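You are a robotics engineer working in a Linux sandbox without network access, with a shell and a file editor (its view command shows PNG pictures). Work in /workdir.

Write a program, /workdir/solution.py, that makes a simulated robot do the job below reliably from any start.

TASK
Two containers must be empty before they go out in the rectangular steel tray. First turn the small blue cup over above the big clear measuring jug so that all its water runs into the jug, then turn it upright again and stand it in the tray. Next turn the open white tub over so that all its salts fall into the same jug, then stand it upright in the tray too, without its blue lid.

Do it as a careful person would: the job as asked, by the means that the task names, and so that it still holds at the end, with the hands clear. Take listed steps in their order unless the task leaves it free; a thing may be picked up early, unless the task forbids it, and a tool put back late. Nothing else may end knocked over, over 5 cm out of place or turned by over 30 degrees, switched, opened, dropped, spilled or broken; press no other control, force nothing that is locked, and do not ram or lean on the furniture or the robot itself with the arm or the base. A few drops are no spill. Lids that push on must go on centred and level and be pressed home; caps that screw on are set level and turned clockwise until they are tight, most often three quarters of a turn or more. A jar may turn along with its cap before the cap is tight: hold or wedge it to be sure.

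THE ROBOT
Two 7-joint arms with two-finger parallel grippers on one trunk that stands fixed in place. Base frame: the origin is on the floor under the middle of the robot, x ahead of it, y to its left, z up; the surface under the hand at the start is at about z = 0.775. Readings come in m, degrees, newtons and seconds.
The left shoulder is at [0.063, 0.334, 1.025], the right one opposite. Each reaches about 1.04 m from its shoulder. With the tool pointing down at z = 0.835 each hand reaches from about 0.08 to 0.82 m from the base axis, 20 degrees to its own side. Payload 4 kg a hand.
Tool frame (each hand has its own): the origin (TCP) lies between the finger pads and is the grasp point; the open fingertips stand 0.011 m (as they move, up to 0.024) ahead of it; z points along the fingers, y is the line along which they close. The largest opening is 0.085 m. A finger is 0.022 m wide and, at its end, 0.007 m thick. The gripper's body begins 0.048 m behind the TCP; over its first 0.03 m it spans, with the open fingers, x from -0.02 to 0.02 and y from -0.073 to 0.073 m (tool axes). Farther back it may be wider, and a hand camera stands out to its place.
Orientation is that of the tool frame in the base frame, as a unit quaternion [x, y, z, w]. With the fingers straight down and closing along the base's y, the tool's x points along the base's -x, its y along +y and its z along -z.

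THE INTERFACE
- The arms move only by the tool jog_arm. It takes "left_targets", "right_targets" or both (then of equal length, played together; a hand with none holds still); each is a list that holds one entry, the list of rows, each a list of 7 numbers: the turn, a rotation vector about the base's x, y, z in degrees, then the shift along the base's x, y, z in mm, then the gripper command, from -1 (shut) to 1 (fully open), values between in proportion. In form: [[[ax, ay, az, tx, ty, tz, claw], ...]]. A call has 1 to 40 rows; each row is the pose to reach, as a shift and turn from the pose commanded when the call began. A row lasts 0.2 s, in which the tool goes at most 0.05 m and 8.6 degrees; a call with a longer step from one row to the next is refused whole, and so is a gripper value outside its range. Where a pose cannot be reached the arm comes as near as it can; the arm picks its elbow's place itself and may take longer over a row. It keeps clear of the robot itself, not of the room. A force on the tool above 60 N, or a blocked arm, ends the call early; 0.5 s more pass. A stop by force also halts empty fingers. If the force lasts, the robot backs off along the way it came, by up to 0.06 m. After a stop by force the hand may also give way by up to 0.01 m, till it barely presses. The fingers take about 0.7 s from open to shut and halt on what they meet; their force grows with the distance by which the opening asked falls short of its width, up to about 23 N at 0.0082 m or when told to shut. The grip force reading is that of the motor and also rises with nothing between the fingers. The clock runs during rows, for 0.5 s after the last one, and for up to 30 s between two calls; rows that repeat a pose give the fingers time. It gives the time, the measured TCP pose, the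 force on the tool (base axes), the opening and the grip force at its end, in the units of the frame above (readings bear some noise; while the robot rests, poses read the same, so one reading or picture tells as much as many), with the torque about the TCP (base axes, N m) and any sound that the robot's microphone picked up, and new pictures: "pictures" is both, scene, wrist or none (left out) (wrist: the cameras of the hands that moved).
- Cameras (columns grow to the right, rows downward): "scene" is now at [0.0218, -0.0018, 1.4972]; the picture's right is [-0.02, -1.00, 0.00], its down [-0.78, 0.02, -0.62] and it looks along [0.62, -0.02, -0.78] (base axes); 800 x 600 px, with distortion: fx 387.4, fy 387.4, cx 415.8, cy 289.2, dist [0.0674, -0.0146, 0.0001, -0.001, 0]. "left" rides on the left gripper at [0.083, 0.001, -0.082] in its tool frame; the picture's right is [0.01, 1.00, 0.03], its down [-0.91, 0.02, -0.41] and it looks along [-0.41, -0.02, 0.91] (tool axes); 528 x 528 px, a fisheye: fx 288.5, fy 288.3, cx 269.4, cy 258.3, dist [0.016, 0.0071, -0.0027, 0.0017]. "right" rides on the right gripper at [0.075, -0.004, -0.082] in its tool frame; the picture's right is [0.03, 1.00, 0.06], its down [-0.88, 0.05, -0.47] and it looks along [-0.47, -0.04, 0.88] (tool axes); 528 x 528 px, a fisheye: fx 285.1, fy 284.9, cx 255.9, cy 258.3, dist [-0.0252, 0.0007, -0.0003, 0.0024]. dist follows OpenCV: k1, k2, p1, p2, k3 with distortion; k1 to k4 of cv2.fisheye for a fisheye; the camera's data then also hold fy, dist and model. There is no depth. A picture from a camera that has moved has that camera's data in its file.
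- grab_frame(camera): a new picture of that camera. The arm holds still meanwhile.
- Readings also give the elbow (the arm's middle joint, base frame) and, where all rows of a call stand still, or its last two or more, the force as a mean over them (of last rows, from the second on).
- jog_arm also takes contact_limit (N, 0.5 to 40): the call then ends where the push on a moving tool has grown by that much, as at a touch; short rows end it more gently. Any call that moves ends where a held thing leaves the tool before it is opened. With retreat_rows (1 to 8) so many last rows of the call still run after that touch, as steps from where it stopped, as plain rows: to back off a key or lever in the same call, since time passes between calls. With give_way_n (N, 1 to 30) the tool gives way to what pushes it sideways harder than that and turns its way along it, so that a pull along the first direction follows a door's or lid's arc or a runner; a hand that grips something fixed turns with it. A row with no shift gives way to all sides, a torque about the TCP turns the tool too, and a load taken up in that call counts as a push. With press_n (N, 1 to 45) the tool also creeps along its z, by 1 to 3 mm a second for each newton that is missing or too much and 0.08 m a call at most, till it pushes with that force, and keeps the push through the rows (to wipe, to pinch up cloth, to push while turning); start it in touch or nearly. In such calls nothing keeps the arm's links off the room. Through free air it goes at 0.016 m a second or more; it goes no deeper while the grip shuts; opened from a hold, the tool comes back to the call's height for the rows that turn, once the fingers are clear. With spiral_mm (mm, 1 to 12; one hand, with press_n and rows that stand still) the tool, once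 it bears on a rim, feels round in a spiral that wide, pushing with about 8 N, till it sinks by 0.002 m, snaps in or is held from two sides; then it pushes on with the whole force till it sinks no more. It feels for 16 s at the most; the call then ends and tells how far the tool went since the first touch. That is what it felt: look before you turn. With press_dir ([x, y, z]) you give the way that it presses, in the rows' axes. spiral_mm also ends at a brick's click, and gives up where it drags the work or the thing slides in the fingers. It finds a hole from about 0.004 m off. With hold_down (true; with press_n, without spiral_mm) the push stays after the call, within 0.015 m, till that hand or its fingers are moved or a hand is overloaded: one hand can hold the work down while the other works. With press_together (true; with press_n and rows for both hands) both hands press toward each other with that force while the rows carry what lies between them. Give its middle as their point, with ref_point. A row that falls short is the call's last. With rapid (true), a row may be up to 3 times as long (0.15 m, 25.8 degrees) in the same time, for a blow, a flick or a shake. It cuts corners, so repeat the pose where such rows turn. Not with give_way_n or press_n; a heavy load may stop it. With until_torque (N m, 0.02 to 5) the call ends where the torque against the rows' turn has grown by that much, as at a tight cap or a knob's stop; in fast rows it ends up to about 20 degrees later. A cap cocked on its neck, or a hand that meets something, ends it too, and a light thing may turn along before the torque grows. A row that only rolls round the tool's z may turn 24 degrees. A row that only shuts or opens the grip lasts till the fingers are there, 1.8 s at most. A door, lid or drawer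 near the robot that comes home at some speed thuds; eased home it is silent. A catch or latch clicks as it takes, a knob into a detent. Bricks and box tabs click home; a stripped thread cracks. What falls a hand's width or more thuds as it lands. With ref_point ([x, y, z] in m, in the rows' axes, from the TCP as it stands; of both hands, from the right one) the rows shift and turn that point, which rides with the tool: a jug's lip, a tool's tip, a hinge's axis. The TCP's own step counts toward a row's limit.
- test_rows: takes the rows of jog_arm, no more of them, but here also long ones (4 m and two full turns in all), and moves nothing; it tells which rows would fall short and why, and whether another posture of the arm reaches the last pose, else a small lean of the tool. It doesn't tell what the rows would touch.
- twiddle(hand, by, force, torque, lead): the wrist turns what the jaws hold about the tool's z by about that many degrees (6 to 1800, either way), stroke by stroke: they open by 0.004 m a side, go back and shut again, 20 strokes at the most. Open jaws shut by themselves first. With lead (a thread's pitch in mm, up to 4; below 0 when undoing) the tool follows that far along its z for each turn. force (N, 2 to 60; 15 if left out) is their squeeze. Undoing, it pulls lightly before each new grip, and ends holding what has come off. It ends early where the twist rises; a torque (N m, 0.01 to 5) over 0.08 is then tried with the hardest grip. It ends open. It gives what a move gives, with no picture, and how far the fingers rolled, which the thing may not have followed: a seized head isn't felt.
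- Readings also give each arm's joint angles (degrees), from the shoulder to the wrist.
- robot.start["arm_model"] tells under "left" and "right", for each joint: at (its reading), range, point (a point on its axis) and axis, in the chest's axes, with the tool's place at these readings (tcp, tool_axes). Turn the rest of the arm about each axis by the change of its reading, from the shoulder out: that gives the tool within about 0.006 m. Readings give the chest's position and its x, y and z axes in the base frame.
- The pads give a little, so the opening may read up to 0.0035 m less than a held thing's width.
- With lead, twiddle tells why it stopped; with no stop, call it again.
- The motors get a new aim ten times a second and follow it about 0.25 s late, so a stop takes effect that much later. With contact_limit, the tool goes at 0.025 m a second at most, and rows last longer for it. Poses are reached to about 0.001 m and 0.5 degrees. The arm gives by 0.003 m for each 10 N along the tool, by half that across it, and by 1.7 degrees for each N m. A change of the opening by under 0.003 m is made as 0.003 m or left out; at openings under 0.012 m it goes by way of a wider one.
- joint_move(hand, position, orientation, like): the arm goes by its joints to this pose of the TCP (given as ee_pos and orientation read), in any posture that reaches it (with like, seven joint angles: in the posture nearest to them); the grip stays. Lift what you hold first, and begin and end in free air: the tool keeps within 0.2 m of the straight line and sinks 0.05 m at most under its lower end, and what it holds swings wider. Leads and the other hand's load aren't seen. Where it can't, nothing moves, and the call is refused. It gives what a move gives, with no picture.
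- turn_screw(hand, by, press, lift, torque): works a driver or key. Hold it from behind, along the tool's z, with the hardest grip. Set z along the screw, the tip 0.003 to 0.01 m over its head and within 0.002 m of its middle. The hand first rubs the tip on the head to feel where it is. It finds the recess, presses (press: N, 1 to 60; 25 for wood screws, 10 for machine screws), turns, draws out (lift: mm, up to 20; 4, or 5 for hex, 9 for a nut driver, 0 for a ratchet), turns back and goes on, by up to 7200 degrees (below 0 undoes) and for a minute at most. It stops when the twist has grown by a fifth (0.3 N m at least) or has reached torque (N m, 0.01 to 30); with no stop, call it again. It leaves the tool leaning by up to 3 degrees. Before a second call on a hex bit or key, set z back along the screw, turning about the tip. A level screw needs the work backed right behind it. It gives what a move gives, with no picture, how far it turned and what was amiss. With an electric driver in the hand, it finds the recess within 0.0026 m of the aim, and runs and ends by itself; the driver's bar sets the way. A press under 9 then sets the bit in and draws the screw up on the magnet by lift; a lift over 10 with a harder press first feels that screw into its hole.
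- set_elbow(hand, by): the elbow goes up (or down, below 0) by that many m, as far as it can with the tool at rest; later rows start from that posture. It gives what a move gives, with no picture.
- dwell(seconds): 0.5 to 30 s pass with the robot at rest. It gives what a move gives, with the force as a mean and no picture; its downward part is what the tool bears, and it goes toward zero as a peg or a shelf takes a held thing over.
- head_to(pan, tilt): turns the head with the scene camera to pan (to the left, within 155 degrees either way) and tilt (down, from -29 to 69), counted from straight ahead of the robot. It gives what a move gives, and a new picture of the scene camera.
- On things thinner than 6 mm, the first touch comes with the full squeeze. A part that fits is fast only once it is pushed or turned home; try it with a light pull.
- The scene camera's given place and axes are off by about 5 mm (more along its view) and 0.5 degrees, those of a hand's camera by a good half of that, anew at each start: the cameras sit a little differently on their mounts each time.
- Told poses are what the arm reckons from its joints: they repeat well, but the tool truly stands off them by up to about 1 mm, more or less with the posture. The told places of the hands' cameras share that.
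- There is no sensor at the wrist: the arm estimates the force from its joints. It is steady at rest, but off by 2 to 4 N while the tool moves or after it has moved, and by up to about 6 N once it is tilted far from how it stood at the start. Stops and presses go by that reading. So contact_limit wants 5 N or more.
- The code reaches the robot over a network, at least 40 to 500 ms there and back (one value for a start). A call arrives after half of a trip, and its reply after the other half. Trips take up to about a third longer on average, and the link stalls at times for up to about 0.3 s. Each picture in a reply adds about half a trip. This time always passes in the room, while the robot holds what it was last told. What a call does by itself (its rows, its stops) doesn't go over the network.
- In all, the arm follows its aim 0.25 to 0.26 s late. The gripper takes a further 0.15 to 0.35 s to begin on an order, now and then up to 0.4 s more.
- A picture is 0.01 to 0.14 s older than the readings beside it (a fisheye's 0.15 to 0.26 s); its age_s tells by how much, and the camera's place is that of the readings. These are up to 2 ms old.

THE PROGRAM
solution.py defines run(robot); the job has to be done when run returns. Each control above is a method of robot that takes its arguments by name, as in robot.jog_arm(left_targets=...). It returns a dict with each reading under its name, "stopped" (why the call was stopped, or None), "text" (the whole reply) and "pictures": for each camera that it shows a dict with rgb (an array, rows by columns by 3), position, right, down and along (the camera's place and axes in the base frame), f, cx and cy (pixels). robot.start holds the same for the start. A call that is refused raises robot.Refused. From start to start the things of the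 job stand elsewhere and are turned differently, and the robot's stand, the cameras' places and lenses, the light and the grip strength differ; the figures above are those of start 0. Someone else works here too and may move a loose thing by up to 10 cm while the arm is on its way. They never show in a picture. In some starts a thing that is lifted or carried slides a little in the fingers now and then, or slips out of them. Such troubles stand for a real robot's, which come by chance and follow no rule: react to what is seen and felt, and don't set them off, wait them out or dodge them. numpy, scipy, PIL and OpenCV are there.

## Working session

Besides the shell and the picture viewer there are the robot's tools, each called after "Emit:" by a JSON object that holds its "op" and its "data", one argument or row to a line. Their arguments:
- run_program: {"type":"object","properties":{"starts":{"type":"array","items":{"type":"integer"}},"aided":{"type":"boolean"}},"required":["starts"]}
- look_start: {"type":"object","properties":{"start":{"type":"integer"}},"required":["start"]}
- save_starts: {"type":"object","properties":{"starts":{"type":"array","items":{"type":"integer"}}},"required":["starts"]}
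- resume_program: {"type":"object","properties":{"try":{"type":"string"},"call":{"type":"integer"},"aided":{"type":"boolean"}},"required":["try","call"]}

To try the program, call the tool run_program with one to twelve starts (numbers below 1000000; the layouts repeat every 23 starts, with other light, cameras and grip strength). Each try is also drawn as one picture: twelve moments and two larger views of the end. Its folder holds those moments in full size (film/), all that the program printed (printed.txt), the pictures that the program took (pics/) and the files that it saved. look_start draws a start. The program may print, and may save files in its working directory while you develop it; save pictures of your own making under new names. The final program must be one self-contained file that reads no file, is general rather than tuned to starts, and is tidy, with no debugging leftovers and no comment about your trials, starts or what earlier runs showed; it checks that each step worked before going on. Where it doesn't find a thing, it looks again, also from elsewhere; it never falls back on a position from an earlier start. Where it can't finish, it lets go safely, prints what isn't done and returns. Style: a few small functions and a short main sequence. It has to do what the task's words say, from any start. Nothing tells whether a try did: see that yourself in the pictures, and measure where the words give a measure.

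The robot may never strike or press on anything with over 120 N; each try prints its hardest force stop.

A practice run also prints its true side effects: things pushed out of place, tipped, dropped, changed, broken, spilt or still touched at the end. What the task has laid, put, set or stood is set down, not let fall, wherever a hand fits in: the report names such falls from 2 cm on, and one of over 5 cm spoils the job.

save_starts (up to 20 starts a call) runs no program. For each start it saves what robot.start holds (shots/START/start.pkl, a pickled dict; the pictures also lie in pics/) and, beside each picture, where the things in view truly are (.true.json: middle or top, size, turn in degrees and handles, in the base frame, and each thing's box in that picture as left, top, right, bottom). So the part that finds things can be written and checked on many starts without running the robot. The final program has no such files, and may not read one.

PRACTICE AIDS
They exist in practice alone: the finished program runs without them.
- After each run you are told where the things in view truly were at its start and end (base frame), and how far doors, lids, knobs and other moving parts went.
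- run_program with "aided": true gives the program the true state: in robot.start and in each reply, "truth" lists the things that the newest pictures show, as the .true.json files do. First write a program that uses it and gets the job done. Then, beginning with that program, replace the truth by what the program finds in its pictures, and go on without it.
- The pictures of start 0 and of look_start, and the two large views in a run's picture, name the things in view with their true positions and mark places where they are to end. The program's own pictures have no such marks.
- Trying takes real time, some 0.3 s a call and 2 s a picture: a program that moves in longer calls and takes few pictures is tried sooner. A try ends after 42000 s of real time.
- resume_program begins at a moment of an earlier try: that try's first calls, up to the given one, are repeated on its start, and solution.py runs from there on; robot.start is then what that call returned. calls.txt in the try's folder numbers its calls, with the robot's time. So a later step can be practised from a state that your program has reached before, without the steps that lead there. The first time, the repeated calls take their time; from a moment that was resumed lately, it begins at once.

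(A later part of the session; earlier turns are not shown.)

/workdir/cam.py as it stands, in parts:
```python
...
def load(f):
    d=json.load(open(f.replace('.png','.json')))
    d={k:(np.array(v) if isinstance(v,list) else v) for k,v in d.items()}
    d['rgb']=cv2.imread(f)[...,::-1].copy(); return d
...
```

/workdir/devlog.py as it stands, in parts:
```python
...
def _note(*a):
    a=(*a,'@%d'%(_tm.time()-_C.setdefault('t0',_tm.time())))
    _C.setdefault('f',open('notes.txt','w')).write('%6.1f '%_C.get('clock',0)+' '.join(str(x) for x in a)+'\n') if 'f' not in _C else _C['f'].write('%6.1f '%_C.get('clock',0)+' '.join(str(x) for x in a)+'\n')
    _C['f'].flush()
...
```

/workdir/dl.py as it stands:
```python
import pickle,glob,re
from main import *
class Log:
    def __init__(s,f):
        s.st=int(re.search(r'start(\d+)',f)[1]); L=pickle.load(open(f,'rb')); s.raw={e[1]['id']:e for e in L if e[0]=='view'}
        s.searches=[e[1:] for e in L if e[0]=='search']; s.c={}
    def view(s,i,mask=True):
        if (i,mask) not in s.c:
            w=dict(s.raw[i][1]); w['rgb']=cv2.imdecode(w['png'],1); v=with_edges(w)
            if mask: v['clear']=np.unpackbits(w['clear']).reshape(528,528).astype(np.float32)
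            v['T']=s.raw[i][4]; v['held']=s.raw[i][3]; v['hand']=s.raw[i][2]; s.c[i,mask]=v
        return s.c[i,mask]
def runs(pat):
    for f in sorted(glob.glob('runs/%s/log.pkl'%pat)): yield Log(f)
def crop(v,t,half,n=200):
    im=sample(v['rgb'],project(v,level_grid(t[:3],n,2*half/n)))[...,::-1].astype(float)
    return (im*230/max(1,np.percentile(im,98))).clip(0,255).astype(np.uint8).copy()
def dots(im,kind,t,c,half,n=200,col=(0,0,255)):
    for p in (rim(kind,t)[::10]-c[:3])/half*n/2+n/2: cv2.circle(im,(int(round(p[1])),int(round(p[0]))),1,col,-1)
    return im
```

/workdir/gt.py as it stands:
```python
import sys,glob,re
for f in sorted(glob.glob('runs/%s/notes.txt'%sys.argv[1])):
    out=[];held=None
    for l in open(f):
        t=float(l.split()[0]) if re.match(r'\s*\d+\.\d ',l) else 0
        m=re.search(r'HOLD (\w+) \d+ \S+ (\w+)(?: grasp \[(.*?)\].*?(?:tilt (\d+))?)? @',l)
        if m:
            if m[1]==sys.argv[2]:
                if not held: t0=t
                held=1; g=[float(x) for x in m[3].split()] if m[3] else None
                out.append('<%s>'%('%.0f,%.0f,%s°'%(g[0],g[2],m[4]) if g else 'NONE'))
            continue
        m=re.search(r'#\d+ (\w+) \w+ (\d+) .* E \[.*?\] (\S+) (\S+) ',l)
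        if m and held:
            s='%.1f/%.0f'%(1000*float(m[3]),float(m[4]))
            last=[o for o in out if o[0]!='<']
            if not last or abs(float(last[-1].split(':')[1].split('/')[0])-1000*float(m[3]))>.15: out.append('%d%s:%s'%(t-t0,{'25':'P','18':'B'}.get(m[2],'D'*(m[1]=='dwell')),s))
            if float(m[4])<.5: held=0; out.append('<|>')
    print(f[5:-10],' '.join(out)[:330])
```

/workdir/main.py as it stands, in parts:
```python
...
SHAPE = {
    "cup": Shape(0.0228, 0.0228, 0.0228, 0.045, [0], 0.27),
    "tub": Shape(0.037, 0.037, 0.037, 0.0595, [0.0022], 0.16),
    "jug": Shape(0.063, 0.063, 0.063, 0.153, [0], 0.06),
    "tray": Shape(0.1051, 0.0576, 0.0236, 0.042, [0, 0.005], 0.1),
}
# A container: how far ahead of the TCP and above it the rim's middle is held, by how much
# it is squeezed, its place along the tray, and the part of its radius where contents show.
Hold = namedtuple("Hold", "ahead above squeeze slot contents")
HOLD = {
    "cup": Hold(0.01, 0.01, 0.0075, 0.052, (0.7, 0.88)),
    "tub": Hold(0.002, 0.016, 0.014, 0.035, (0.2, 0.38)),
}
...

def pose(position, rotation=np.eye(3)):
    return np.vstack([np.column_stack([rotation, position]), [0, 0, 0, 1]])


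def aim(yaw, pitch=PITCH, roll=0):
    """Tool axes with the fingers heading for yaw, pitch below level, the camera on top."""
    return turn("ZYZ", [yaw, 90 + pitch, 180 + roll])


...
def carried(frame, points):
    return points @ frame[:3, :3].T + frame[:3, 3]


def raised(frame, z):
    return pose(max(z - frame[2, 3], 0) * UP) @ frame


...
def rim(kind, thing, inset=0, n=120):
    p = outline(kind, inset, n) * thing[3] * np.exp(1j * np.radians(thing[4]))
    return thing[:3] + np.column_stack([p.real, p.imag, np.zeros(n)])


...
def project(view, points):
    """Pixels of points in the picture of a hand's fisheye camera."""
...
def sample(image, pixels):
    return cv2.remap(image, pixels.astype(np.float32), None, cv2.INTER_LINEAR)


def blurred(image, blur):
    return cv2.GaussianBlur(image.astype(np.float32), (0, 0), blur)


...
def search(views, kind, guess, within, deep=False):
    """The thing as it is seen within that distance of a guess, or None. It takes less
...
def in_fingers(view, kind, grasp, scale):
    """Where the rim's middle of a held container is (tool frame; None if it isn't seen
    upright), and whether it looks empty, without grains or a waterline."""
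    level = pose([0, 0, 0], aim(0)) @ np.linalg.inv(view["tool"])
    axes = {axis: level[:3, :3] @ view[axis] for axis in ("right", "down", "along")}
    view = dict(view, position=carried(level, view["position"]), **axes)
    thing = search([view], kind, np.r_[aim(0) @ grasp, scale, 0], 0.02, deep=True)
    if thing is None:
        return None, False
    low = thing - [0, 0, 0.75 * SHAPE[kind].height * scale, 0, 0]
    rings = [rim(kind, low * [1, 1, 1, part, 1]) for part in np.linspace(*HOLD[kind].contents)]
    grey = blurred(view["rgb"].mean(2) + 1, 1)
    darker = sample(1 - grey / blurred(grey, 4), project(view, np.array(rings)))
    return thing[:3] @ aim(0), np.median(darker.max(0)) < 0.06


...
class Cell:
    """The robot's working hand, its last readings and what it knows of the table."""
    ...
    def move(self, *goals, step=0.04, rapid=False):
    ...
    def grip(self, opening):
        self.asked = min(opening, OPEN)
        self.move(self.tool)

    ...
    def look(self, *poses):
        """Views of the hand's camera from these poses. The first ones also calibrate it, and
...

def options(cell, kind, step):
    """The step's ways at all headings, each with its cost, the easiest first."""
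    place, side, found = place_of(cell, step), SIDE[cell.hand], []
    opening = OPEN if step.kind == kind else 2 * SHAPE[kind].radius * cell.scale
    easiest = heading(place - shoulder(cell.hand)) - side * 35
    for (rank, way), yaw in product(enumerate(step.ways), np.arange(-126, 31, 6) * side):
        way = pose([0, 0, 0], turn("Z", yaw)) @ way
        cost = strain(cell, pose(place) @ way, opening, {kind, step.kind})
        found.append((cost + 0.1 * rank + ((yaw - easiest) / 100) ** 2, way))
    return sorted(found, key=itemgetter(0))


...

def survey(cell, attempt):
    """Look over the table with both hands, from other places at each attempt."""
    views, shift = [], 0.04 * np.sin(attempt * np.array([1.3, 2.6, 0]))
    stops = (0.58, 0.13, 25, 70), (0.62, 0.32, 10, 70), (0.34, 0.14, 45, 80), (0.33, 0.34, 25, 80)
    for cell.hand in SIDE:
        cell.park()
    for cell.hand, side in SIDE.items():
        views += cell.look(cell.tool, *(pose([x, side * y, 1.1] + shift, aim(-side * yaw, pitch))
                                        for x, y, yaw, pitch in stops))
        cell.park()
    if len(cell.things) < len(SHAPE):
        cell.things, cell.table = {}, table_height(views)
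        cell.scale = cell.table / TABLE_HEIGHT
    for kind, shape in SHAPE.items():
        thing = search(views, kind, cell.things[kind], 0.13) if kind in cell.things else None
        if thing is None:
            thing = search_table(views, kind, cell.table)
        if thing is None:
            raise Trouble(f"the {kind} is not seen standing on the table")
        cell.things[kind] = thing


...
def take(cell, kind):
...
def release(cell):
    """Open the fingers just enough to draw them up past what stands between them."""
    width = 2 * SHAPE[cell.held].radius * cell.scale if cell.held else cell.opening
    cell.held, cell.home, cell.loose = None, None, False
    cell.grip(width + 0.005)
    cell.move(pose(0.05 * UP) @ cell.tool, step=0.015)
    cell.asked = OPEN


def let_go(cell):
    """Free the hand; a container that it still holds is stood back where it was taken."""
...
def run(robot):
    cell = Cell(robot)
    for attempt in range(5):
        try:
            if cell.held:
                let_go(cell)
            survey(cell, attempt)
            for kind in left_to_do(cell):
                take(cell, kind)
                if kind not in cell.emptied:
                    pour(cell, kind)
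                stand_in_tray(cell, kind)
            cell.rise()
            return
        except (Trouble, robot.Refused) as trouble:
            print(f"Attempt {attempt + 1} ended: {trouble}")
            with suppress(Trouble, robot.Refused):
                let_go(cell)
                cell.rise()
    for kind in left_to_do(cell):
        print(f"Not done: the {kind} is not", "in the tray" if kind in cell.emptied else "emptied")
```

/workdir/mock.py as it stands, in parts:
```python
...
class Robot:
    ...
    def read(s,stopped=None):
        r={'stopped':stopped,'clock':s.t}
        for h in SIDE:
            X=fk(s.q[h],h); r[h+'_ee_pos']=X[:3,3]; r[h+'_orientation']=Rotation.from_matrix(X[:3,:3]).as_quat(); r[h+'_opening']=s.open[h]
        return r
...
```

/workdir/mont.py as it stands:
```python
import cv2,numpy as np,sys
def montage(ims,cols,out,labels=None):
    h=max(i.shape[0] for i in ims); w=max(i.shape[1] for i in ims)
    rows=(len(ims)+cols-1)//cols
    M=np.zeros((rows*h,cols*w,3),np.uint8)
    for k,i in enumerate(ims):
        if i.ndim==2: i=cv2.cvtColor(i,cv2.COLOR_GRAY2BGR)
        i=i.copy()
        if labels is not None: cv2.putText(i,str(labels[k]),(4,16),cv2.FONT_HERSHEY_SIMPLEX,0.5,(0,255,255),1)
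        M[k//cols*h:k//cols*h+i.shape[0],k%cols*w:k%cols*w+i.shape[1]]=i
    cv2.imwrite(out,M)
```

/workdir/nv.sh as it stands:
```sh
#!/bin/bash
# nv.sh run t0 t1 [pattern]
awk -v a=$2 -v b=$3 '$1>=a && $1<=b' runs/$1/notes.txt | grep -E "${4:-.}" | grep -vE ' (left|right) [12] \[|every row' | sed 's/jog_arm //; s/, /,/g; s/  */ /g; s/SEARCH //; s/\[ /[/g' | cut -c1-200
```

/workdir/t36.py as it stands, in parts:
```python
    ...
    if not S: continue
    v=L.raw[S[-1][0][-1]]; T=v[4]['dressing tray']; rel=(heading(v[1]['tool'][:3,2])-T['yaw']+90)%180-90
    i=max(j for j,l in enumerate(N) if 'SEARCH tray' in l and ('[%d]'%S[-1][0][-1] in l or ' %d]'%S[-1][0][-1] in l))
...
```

```bash
cd /workdir && python gt.py '01[48]_*' tub; ./nv.sh 018_start91 130 150 '#|HOLD' | cut -c1-150 | tail -5; ./nv.sh 018_start100 140 175 '#|HOLD' | cut -c1-150 | grep -B2 -A1 "held thing"; ./nv.sh 018_start99 130 400 'HOLD'; cat t16.py
```

```text
014_start71 <3,21,0°> 6:74.1/39 <3,21,0°> <3,21,0°> <3,21,0°> 27:72.8/39 <1,21,1°> 33:72.4/39 <0,21,0°> <1,21,0°> <0,21,0°> 47:85.3/0 <|>
014_start73 <3,19,0°> 4:73.2/23 <3,19,0°> <3,18,0°> <3,18,0°> <3,19,0°> <3,19,0°> <3,18,0°> <3,19,0°> 45:85.2/0 <|>
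014_start78 <0,12,0°> 5:66.8/34 <0,12,0°> <1,12,0°> <1,12,0°> 21P:66.0/34 <-0,11,2°> <-0,11,2°> <-0,11,2°> <-0,11,2°> 52:80.0/0 <|>
014_start81 <2,12,0°> 5:71.3/36 <3,11,1°> <2,11,0°> <2,12,1°> <3,11,1°> <2,12,1°> <2,12,0°> <2,12,0°> 45:84.7/0 <|>
014_start82 <3,19,0°> 5:71.9/41 <3,18,1°> <2,18,0°> <2,19,0°> 16:71.5/41 <2,18,0°> <2,21,0°> <2,21,0°> <2,21,0°> 39:71.3/41 <4,21,1°> 46:70.4/41 <-6,14,8°> <-10,15,12°> <-13,14,15°> <-13,13,16°> <-13,13,16°> <-13,13,16°> 80:84.5/0 <|>
014_start83 <2,15,0°> 4:64.5/36 <2,15,0°> <0,18,1°> <1,18,0°> <1,18,0°> <1,18,1°> <1,18,0°> <1,18,0°> 45:79.2/0 <|>
014_start84 <3,14,0°> 5:71.6/35 <-0,10,4°> <-1,10,4°> <-1,10,6°> <-0,11,6°> <-1,11,6°> <-1,11,6°> 32:85.1/0 <|> <2,15,0°> 6:71.6/36 <0,13,2°> <0,14,2°> <0,13,4°> <-2,10,4°> <-2,10,4°> <-2,11,4°> <-2,10,4°> <-2,9,7°> <-2,9,7°> <-2,9,8°> <-2,9,9°> <-2,9,9°> <-3,10,9°> <-4,8,9°> <-4,8,9°> <-4,7,10°> <-4,7,10°> <-4,7,10°> <-4,8,10°> <-4,10,14°>
014_start85 <2,20,0°> 6:66.5/34 <2,20,0°> <1,20,0°> <2,20,0°> <2,20,0°> <2,20,0°> <2,21,0°> <2,21,0°> <1,20,0°> <2,20,0°> <2,20,0°> <2,20,0°> <2,21,0°> <2,20,0°> <0,23,0°> <0,24,0°> 51B:66.0/33 58:80.5/0 <|> <3,20,0°> 6:66.0/34 <3,20,0°> <3,21,0°> <3,20,0°> <3,20,0°> <3,21,0°> <3,21,0°> <3,21,0°> <3,20,2°> <3,20,2°> <0,21,2°> <1,18,2°> <2,2
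014_start86 <2,16,0°> 5:68.0/30 <2,16,1°> <2,16,1°> <0,19,0°> <2,16,0°> <2,16,0°> <2,16,0°> <1,16,0°> <1,16,0°> <1,16,0°> <2,16,0°> <2,16,0°> 47:66.8/30 <0,16,1°> <-2,18,1°> <-2,19,1°> <-1,19,1°> 70:81.6/0 <|>
014_start87 <4,17,0°> 5B:72.7/23 <1,17,3°> <1,17,3°> <1,17,3°> <1,17,3°> <1,17,3°> <1,17,3°> <1,17,9°> <-0,13,9°> <-0,13,9°> <-2,7,9°> <-2,6,9°> <-2,6,9°> <-2,6,12°> <-4,-0,12°> <-5,-0,12°> <-6,-2,12°> <-6,-2,12°> <-5,-2,12°> <-5,-2,15°> <-5,-4,15°> <-5,-3,15°> <-6,-10,15°> <-6,-9,15°> <-6,-10,14°> <-6,-10,14°> <-6,-10,14°> <-6,-9,14°> <-6,
014_start88 <3,18,0°> 5:73.2/23 <3,18,1°> <3,18,0°> <3,18,0°> 20P:71.5/23 <1,17,2°> <1,17,1°> <1,17,1°> <0,17,1°> <0,17,1°> <0,17,1°> <0,17,1°> <0,17,2°> <0,17,1°> 59:71.3/23 60:85.2/0 <|>
014_start89 <1,17,0°> 5:64.7/36 <0,-0,0°> <0,-0,0°> <0,-0,0°> <0,-0,1°> 35:64.4/37 37:63.6/36 <-5,-0,0°> <-3,2,30°> 48:63.2/37 <-5,1,26°> <-5,1,27°> 59:77.2/0 <|>
018_start100 <2,16,0°> 3:53.0/0 <|> <2,16,0°> 4:66.6/32 <2,16,1°> 23B:66.3/32 <2,17,2°> <3,17,2°> 43:72.8/0 <|>
018_start101 <2,17,0°> 5:66.8/32 <2,17,0°> 16P:66.4/33 23B:66.0/32 <1,16,3°> <0,16,27°> 41:73.2/0 <|>
018_start90 <2,17,0°> 3:63.7/27 <2,17,1°> <2,17,1°> <2,17,0°> 38:68.5/0 <|>
018_start91 <0,20,0°> 2:54.4/0 <|> <1,19,0°> 6:65.6/27 <-1,12,2°> <-1,16,10°> <-4,9,13°> 42:73.0/0 <|>
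018_start92 <2,16,0°> 5:73.4/26 <2,16,0°> <3,16,0°> <3,16,0°> <2,16,0°> <3,17,0°> <3,16,0°> <3,16,0°> 51:79.6/0 <|>
018_start93 <3,15,0°> 6:74.0/36 <2,15,0°> <3,15,0°> <3,16,0°> 41:80.0/0 <|>
018_start94 
018_start95 <3,14,0°> 6:74.0/37 <3,14,0°> <3,14,0°> <4,14,1°> 45:80.1/0 <|>
018_start96 <3,17,0°> 4:73.2/38 <3,16,1°> <2,16,0°> <2,17,0°> <2,16,0°> <3,17,0°> 21P:72.4/38 28B:72.0/38 <1,16,3°> <-3,13,7°> 44:78.0/0 <|>
018_start97 
018_start98 <4,19,0°> 6:67.0/26 <2,19,0°> 11:66.2/25 18P:65.9/26 <4,20,2°> <4,19,2°> 44:72.2/0 <|>
018_start99 <2,19,0°> 5:75.3/26 <3,14,0°> <3,14,0°> <2,17,0°> <3,14,0°> <1,17,0°> <2,17,0°> 84:80.4/0 <|> <1,17,0°> 4:75.3/25 <0,17,0°> <2,14,0°> <2,14,0°> <2,14,0°> <2,15,0°> <2,14,0°> <2,14,0°> 93:80.4/0 <|>
 138.1 #83 left 5 [0.4735,-0.3099,0.9328] [43,50,0,65,-50,44,83] E [0.3,0.11,1.29] 0.0733 0.2 [0.9,-0.9,0.7] @2314
 140.0 #84 left 6 [0.4735,-0.3094,1.1004] [46,43,5,47,-43,64,63] E [0.27,0.12,1.33] 0.0851 0.0 [-0.8,-0.4,1.3] @2369
 140.8 #85 joint_move right 0 [0.42,-0.3298,1.2801] [33,-12,44,81,-18,85,49] E [-0.01,-0.38,1.44] 0.0851 0.1 [1.1,1.4,1.0] @2395
 144.3 #86 joint_move left 0 [0.4195,0.3304,1.2802] [32,-12,43,81,-18,85,50] E [-0.01,0.38,1.44] 0.0851 0.0 [1.8,-0.4,1.0] @2496
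 148.5 #89 right 10 [0.619,-0.1095,1.0997] [39,27,33,67,-20,70,17] E [0.22,-0.21,1.4] 0.0851 0.0 [1.3,-0.5,1.0] @2616
 142.6 HOLD tub 21 0.24/0.00 FULL grasp [2.2 0.1 18.9] err [0.3 0.6 2.6] tilt 0 @2799
 150.3 HOLD tub 22 0.35/0.00 FULL grasp [2.8 0.4 13.9] err [0.8 -0. -2.6] tilt 0 @3058
 167.7 HOLD tub 23 0.35/0.00 FULL grasp [2.9 0.4 13.8] err [0.1 0.3 -2.2] tilt 0 @3741
 174.7 HOLD tub 24 0.29/0.00 FULL grasp [1.5 -0.2 16.6] err [-0.7 1.1 0.4] tilt 0 @4017
 191.8 HOLD tub 25 0.35/0.00 FULL grasp [2.8 0.5 13.8] err [0.5 0. -2.3] tilt 0 @4642
 199.1 HOLD tub 26 0.29/0.04 FULL grasp [1.3 0. 16.7] err [-0.4 1.8 0.4] tilt 0 @4787
 216.6 HOLD tub 27 0.28/0.00 FULL grasp [1.7 -0.2 16.6] err [0.2 0.8 0.7] tilt 0 @5096
 293.5 HOLD tub 41 0.26/0.00 FULL grasp [0.8 0.4 16.8] err [0.6 1.5 0.1] tilt 0 @6203
 300.9 HOLD tub 42 0.28/0.00 FULL grasp [0.4 0.3 17.1] err [-0.4 1.5 0.1] tilt 0 @6298
 318.3 HOLD tub 43 0.35/0.00 FULL grasp [2.3 0.2 14.3] err [0.8 0.1 -2.2] tilt 0 @6525
 325.9 HOLD tub 44 0.34/0.00 FULL grasp [2.1 0.4 14.4] err [0.6 -0. -2.5] tilt 0 @6631
 343.2 HOLD tub 45 0.34/0.00 FULL grasp [2.1 0.5 14.4] err [0.5 0.3 -1.5] tilt 0 @6857
 350.2 HOLD tub 46 0.33/0.00 FULL grasp [1.8 0.2 14.6] err [0.4 0.5 -2.3] tilt 0 @6951
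 367.7 HOLD tub 47 0.35/0.00 empty grasp [1.8 -0.6 13.8] err [0.7 -0.1 -1.8] tilt 0 @7181
 377.8 HOLD tub 48 0.36/0.00 empty grasp [1.9 0.3 14.1] err [0.7 -0.1 -2.5] tilt 0 @7316
import sys
from dl import *
from mont import montage
ims=[];lab=[]
for a in sys.argv[2:]:
    r,ids=a.split(':'); L=Log('runs/%s/log.pkl'%r)
    for i in ids.split(','):
        im=L.view(int(i))['rgb'][...,::-1].astype(float); im=(im*235/np.percentile(im,98)).clip(0,255).astype(np.uint8)
        ims.append(cv2.resize(im[20:380,84:444],None,fx=1.6,fy=1.6,interpolation=cv2.INTER_CUBIC)); lab.append(r[-2:]+':'+i)
montage(ims,int(sys.argv[1]),'v/a.png',lab)
```

```bash
cd /workdir && export OMP_NUM_THREADS=1 && python t16.py 3 018_start99:22,23,47 018_start94:15 018_start97:16 018_start91:37 && ./nv.sh 018_start91 125 138 '#|HOLD' | cut -c1-150; grep -B2 "held thing" runs/018_start100/notes.txt | cut -c1-170; cat t37.py
```

```text
 129.8 #76 left 16 [0.4748,-0.3103,0.7476] [38,67,-11,68,-59,30,104] E [0.37,0.09,1.18] 0.0851 0.0 [0.1,-1.1,1.7] @2061
 132.5 HOLD tub 21 0.34/0.07 FULL grasp [0.3 0.1 19.8] err [-0.3 1.2 4.6] tilt 0 @2150
 134.9 #81 left 23 [0.4735,-0.3097,0.8826] [42,54,-2,67,-53,40,89] E [0.32,0.1,1.27] 0.0544 0.0 [0.2,-0.6,1.3] stopped in row 5 (left hand): the held 
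 144.2 OPTIONS left tub jug [('0.21', -78), ('0.22', -84), ('0.22', -72)] @2523
 144.2 test every row is in reach @2553
 147.2 #81 jog_arm left 15 [0.468, -0.2529, 0.9106] [37, 45, -8, 82, -54, 33, 91] E [0.3, 0.15, 1.32] 0.053 0.1 [0.2, 3.0, 3.5] stopped in row 6 (left hand): the held thi
# hold replay on 014, and first/second look errors
import sys,main
from dl import *
N={'cup':'blue dosing cup','tub':'salts tub'}
_f=main.fit; Q=[]
def f(*a): r=_f(*a); Q.append(r); return r
main.fit=f
for L in runs(sys.argv[1]):
    out=[];E={'cup':[],'tub':[]}; sc=L.searches[0][2][3]; multi={i for S in L.searches if len(S[0])==3 for i in (S[0][0]-1,*S[0][:2])}
    for i in sorted(L.raw):
        k=L.raw[i][3]
        if not k: continue
        if L.raw[i-1][3]!=k: g=best_grasp(k); out.append(' '+k[0]+':')
        v=L.view(i,False); Q.clear()
        g2,e=in_fingers(v,k,g,sc); full=not e
        if g2 is None: out.append('N'); continue
        g=g2
        out.append('F' if full else 'e'); T=v['T'][N[k]]
        if i not in multi: E[k].append((max(q[0] for q in Q),1000*(carried(v['tool'],g)[2]-T['centre'][2]-T['size'][2]/2*cosdg(T['tilt']))))
    print(L.st,''.join(out),*['%s q%.2f z%.0f..%.0f'%(k,*np.min(e,0),np.max(e,0)[1]) for k,e in E.items() if e],flush=True)
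```

View /workdir/v/a.png

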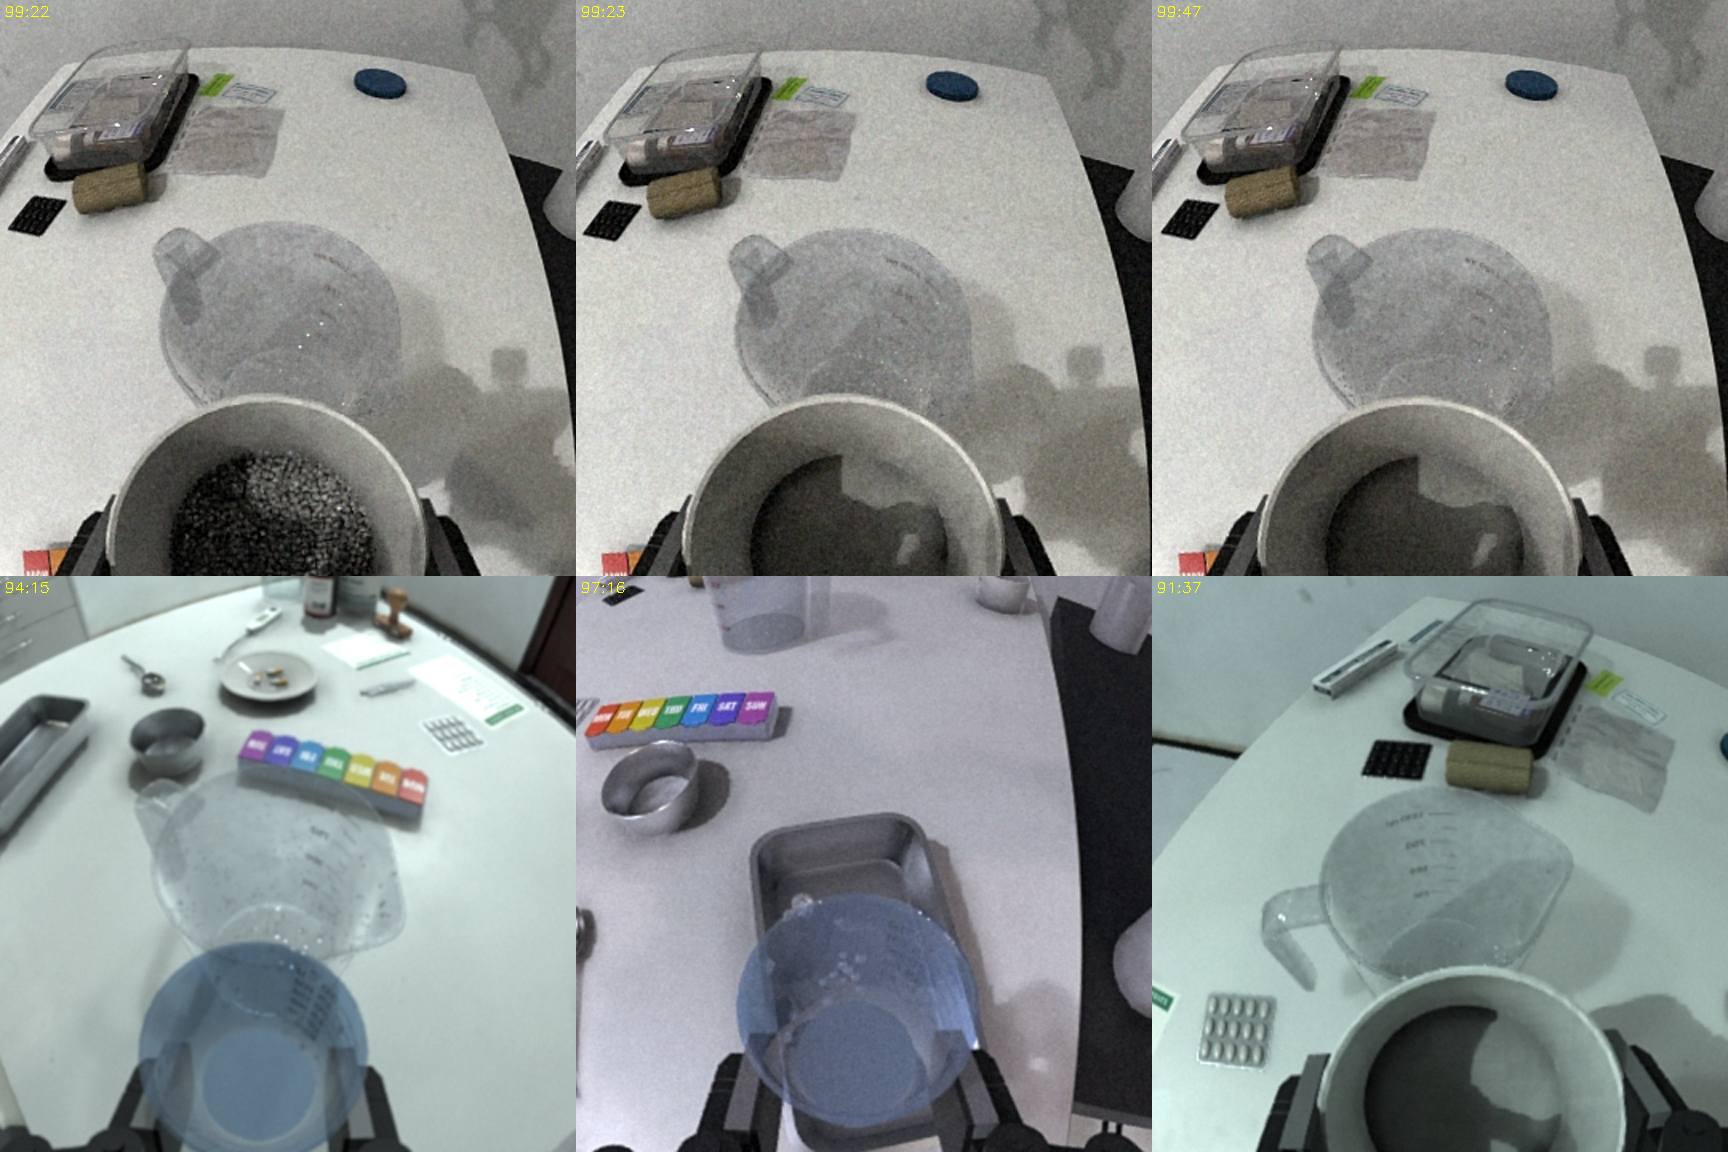

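```bash
cd /workdir && export OMP_NUM_THREADS=1 && cat > t41.py <<'E'
# collect held views with labels
import sys,re,pickle
from dl import *
D=[]
for pat in ('011_*','014_*','018_*'):
  for f in sorted(glob.glob('runs/%s/log.pkl'%pat)):
    L=Log(f); sc=[S for S in L.searches if S[1]=='tray'][0][2][3]; poured=set(); cur=None
    for l in open(f.replace('log.pkl','notes.txt')):
        m=re.search(r'HOLD (\w+) (\d+) \S+ (?:(\w+) )?grasp \[(.*?)\].*tilt (\d+)',l)
        if ' dwell ' in l and cur: poured.add(cur)
        if m and int(m[5])<40:
            cur=m[1]; w=dict(L.raw[int(m[2])][1]); g=np.array([float(x) for x in m[4].split()])/1000
            level=pose([0,0,0],aim(0))@np.linalg.inv(w['tool'])
            w=dict(w,position=carried(level,w['position']),**{a:level[:3,:3]@w[a] for a in('right','down','along')})
            D.append((f[5:-8],int(m[2]),cur,cur in poured,np.r_[g,sc,0],w))
pickle.dump(D,open('v/held.pkl','wb')); print(len(D))
E
python t41.py; cat > t42.py <<'E'
import pickle
from main import *
D=pickle.load(open('v/held.pkl','rb'))
for d in D: d[5]['rgb']=cv2.imdecode(d[5]['png'],1)
def metric(d,off,b1,b2,ring,z=.75):
    r,i,kind,e,thing,view=d
    low=thing-[0,0,z*SHAPE[kind].height*thing[3],0,0]
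    rings=[rim(kind,low*[1,1,1,p,1]) for p in np.linspace(*ring)]
    g=view['rgb'].mean(2); grey=blurred(g+1+off*np.median(g),b1)
    darker=sample(1-grey/blurred(grey,b2),project(view,np.array(rings)))
    return np.median(darker.max(0))
def show(kind,*a):
    R=[(metric(d,*a),d[3],d[0][-2:]+':%d'%d[1]) for d in D if d[2]==kind]
    E=sorted(r for r in R if r[1])[::-1]; F=sorted(r for r in R if not r[1])
    def u(X):
        s=set(); return ['%.3f(%s)'%(x[0],x[2]) for x in X if not(x[2][:2] in s or s.add(x[2][:2]))][:4]
    print(kind,a,'ratio %.2f'%(F[0][0]/E[0][0]),'E',*u(E),'F',*u(F),flush=True)
if __name__=='__main__':
  for off in (0,.25,.6):
    show('cup',off,1,4,(.7,.88))
    for ring in ((.2,.38),(.05,.45),(.05,.6)): show('tub',off,1,4,ring)
E
python t42.py
```

```text
428
cup (0, 1, 4, (0.7, 0.88)) ratio 0.49 E 0.091(73:19) 0.088(96:16) 0.083(85:24) 0.071(89:19) F 0.044(81:15) 0.050(71:15) 0.056(86:15) 0.063(82:15)
tub (0, 1, 4, (0.2, 0.38)) ratio 2.00 E 0.086(99:41) 0.085(82:39) 0.084(84:74) 0.082(96:28) F 0.172(90:22) 0.179(00:21) 0.183(87:49) 0.196(82:29)
tub (0, 1, 4, (0.05, 0.45)) ratio 1.45 E 0.156(82:36) 0.110(84:79) 0.105(96:28) 0.103(99:41) F 0.225(00:36) 0.231(87:49) 0.237(90:22) 0.247(98:22)
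tub (0, 1, 4, (0.05, 0.6)) ratio 1.39 E 0.178(82:38) 0.176(84:83) 0.145(91:38) 0.110(99:26) F 0.248(00:36) 0.268(90:22) 0.269(82:31) 0.272(98:22)
cup (0.25, 1, 4, (0.7, 0.88)) ratio 0.49 E 0.070(73:19) 0.069(96:16) 0.064(85:24) 0.057(89:19) F 0.034(81:15) 0.037(71:15) 0.045(86:15) 0.048(82:15)
tub (0.25, 1, 4, (0.2, 0.38)) ratio 1.54 E 0.056(96:28) 0.053(99:41) 0.050(82:39) 0.044(84:73) F 0.087(90:22) 0.093(82:29) 0.095(87:46) 0.098(00:21)
tub (0.25, 1, 4, (0.05, 0.45)) ratio 1.06 E 0.109(82:36) 0.076(96:28) 0.069(83:31) 0.064(99:48) F 0.115(82:31) 0.118(87:38) 0.120(90:22) 0.122(00:36)
tub (0.25, 1, 4, (0.05, 0.6)) ratio 1.02 E 0.125(82:36) 0.110(91:38) 0.086(84:83) 0.077(96:28) F 0.127(82:31) 0.129(87:38) 0.130(86:30) 0.131(90:21)
cup (0.6, 1, 4, (0.7, 0.88)) ratio 0.49 E 0.053(73:19) 0.052(96:16) 0.048(85:24) 0.045(89:19) F 0.026(81:15) 0.027(71:15) 0.035(86:15) 0.036(83:15)
tub (0.6, 1, 4, (0.2, 0.38)) ratio 1.33 E 0.039(96:28) 0.034(99:41) 0.031(82:39) 0.027(84:73) F 0.052(90:22) 0.053(87:46) 0.055(82:29) 0.058(89:28)
tub (0.6, 1, 4, (0.05, 0.45)) ratio 0.86 E 0.076(82:36) 0.055(96:28) 0.047(83:31) 0.042(99:48) F 0.065(87:38) 0.066(82:31) 0.068(86:30) 0.072(90:22)
tub (0.6, 1, 4, (0.05, 0.6)) ratio 0.81 E 0.087(82:36) 0.082(91:38) 0.057(84:67) 0.056(96:28) F 0.071(87:38) 0.072(86:30) 0.074(82:31) 0.079(90:21)
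```

```bash
cd /workdir && export OMP_NUM_THREADS=1 && cat > t43.py <<'E'
from t42 import *
for kind,ring in (('cup',(.7,.88)),('tub',(.2,.38))):
    P=[(metric(a,0,1,4,ring),metric(b,0,1,4,ring)) for a,b in zip(D,D[1:]) if a[2]==b[2]==kind and b[3] and not a[3]]
    print(kind,'full',np.sort(np.array(P)[:,0])[:8].round(3),'empty',np.sort(np.array(P)[:,1])[::-1][:8].round(3),len(P))
E
python t43.py; cat t36.py; python - <<'E'
import re,glob
from dl import *
for f in sorted(glob.glob('runs/018*/log.pkl')):
    L=Log(f); T=L.raw[max(L.raw)][4]; sc=[S for S in L.searches if S[1]=='tray'][0][2][3]
    n=open(f.replace('log.pkl','notes.txt')).read()
    o=re.findall(r'OPTIONS (\w+) tub tray \[\((.*?)\)',n)
    print(L.st,'%.3f'%sc,T['salts tub']['size'],T['blue dosing cup']['size'],T['dressing tray']['size'],T['dressing tray']['yaw'],o[-1:] )
E
```

```text
cup full [0.109 0.113 0.115 0.134 0.136 0.137 0.137 0.143] empty [0.041 0.038 0.036 0.031 0.031 0.03  0.029 0.029] 24
tub full [0.172 0.181 0.199 0.214 0.217 0.223 0.227 0.231] empty [0.075 0.057 0.054 0.052 0.047 0.04  0.04  0.04 ] 21
import sys
from dl import *
for pat in sys.argv[1:]:
  for L in runs(pat):
    N=[l for l in open('runs/%s_start%d/notes.txt'%(pat[:3],L.st))]
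    S=[s for s in L.searches if s[1]=='tray' and L.raw[s[0][0]][3]=='tub']
    if not S: continue
    v=L.raw[S[-1][0][-1]]; T=v[4]['dressing tray']; rel=(heading(v[1]['tool'][:3,2])-T['yaw']+90)%180-90
    i=max(j for j,l in enumerate(N) if 'SEARCH tray' in l and ('[%d]'%S[-1][0][-1] in l or ' %d]'%S[-1][0][-1] in l))
    M=[re.search(r'jog_arm \w+ (\d+) \[(.*?)\] .*E \[.*?\] (\S+) (\S+) \[(.*?)\]',l) for l in N[i:] if 'jog_arm' in l][1:5]
    print(L.st,'s %.3f'%(T['size'][0]/.182),'rel %.0f'%rel,'z %.1f'%(1000*(float(M[0][2].split(',')[2])-T['top'][2])),[(m[3],m[4]) for m in M],'grasp z',[l for l in N[:i+1] if 'HOLD' in l or 'CONTENTS' in l][-1].split('grasp')[1][:20].strip())
100 0.908 [0.068, 0.068, 0.055] [0.043, 0.042, 0.041] [0.168, 0.08] 29.0 [('left', "'0.69', -96")]
101 0.912 [0.068, 0.068, 0.054] [0.043, 0.042, 0.041] [0.166, 0.079] 11.0 [('left', "'2.33', -126")]
90 0.870 [0.065, 0.065, 0.052] [0.041, 0.04, 0.039] [0.16, 0.076] -151.0 [('right', "'0.43', 78")]
91 0.915 [0.067, 0.067, 0.054] [0.042, 0.041, 0.041] [0.166, 0.079] -5.0 [('left', "'0.85', -84")]
92 0.998 [0.074, 0.074, 0.059] [0.047, 0.045, 0.045] [0.182, 0.087] 18.0 [('left', "'1.73', -72")]
93 1.008 [0.074, 0.074, 0.059] [0.047, 0.046, 0.045] [0.183, 0.087] -90.0 [('left', "'1.04', -114")]
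94 0.995 [0.074, 0.074, 0.059] [0.046, 0.045, 0.045] [0.182, 0.087] -142.0 []
95 1.006 [0.074, 0.074, 0.059] [0.047, 0.046, 0.045] [0.183, 0.087] 150.0 [('left', "'0.83', -78")]
96 0.984 [0.074, 0.074, 0.059] [0.046, 0.045, 0.045] [0.181, 0.086] 106.0 [('left', "'0.71', -78")]
97 1.010 [0.075, 0.075, 0.06] [0.047, 0.046, 0.045] [0.184, 0.088] -62.0 []
98 0.909 [0.068, 0.068, 0.054] [0.043, 0.041, 0.041] [0.166, 0.079] 87.0 [('left', "'0.16', -48")]
99 1.019 [0.075, 0.075, 0.06] [0.047, 0.046, 0.046] [0.185, 0.088] 6.0 [('left', "'1.08', -60")]
```

```bash
cd /workdir && export OMP_NUM_THREADS=1 && python - <<'E'
s=open('main.py').read()
def rep(a,b):
    global s
    assert s.count(a)==1,a
    s=s.replace(a,b)
rep('''# it is squeezed, its place along the tray, and the part of its radius where contents show.
Hold = namedtuple("Hold", "ahead above squeeze slot contents")''','''# it is squeezed, its place along the tray, the part of its radius where contents show, and
# their least contrast.
Hold = namedtuple("Hold", "ahead above squeeze slot contents contrast")''')
rep("(0.7, 0.88)),","(0.7, 0.88), 0.07),")
rep("(0.2, 0.38)),","(0.2, 0.38), 0.125),")
rep("np.median(darker.max(0)) < 0.06","np.median(darker.max(0)) < HOLD[kind].contrast")
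rep('''def options(cell''','''def may_jam(cell, yaw, opening):
    """Whether fingers at this heading could wedge between the tray's long sides."""
    span = (opening + 0.018) * abs(cosdg(yaw - cell.things["tray"][4]))
    return span > 1.46 * SHAPE["tray"].width * cell.scale


def options(cell''')
rep('''{kind, step.kind})
''','''{kind, step.kind})
        cost += 2 * (step.kind == "tray" and may_jam(cell, yaw, opening))
''')
rep('''    cell.grip(width + 0.005)
''','''    cell.grip(width + 0.005)
    if cell.opening < cell.asked - 0.0005:  # they press on the tray's sides and would lift it
        cell.grip(width + 0.002)
''')
rep('''    cell = Cell(robot)
    for attempt''','''    cell, slipped = Cell(robot), False
    for attempt''')
rep('''            survey(cell, attempt)
            for''','''            if not slipped:
                survey(cell, attempt)
            for''')
rep('''ended: {trouble}")
''','''ended: {trouble}")
            slipped = cell.held and not cell.gripping
''')
rep("0.045, [0], 0.27)","0.045, [0], 0.36)")
open('main.py','w').write(s)
E
cat > e6.py <<'E'

def _exp(robot):
    cell=Cell(robot); survey(cell,0); H=HOLD['cup']
    for name,h in (('B',H._replace(squeeze=.03)),('D',H._replace(squeeze=.03,ahead=.003)),('A',H)):
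        HOLD['cup']=h; _note('POLICY',name)
        take(cell,'cup'); P=raised(cell.tool,cell.things['jug'][2]+.09); cell.move(P); Q=pose([0,.1,.04])@P
        for i in range(10):
            cell.move(Q,P,Q,step=.03); cell.look(P)
            if np.linalg.norm(cell.grasp-cell.seat)>.02: break
        let_go(cell)
_run=_exp
E
cat main.py devlog.py e6.py > solution.py; (python mb.py 0 2 > v/mb.txt 2>&1 &)
```

```text
(no output)
```

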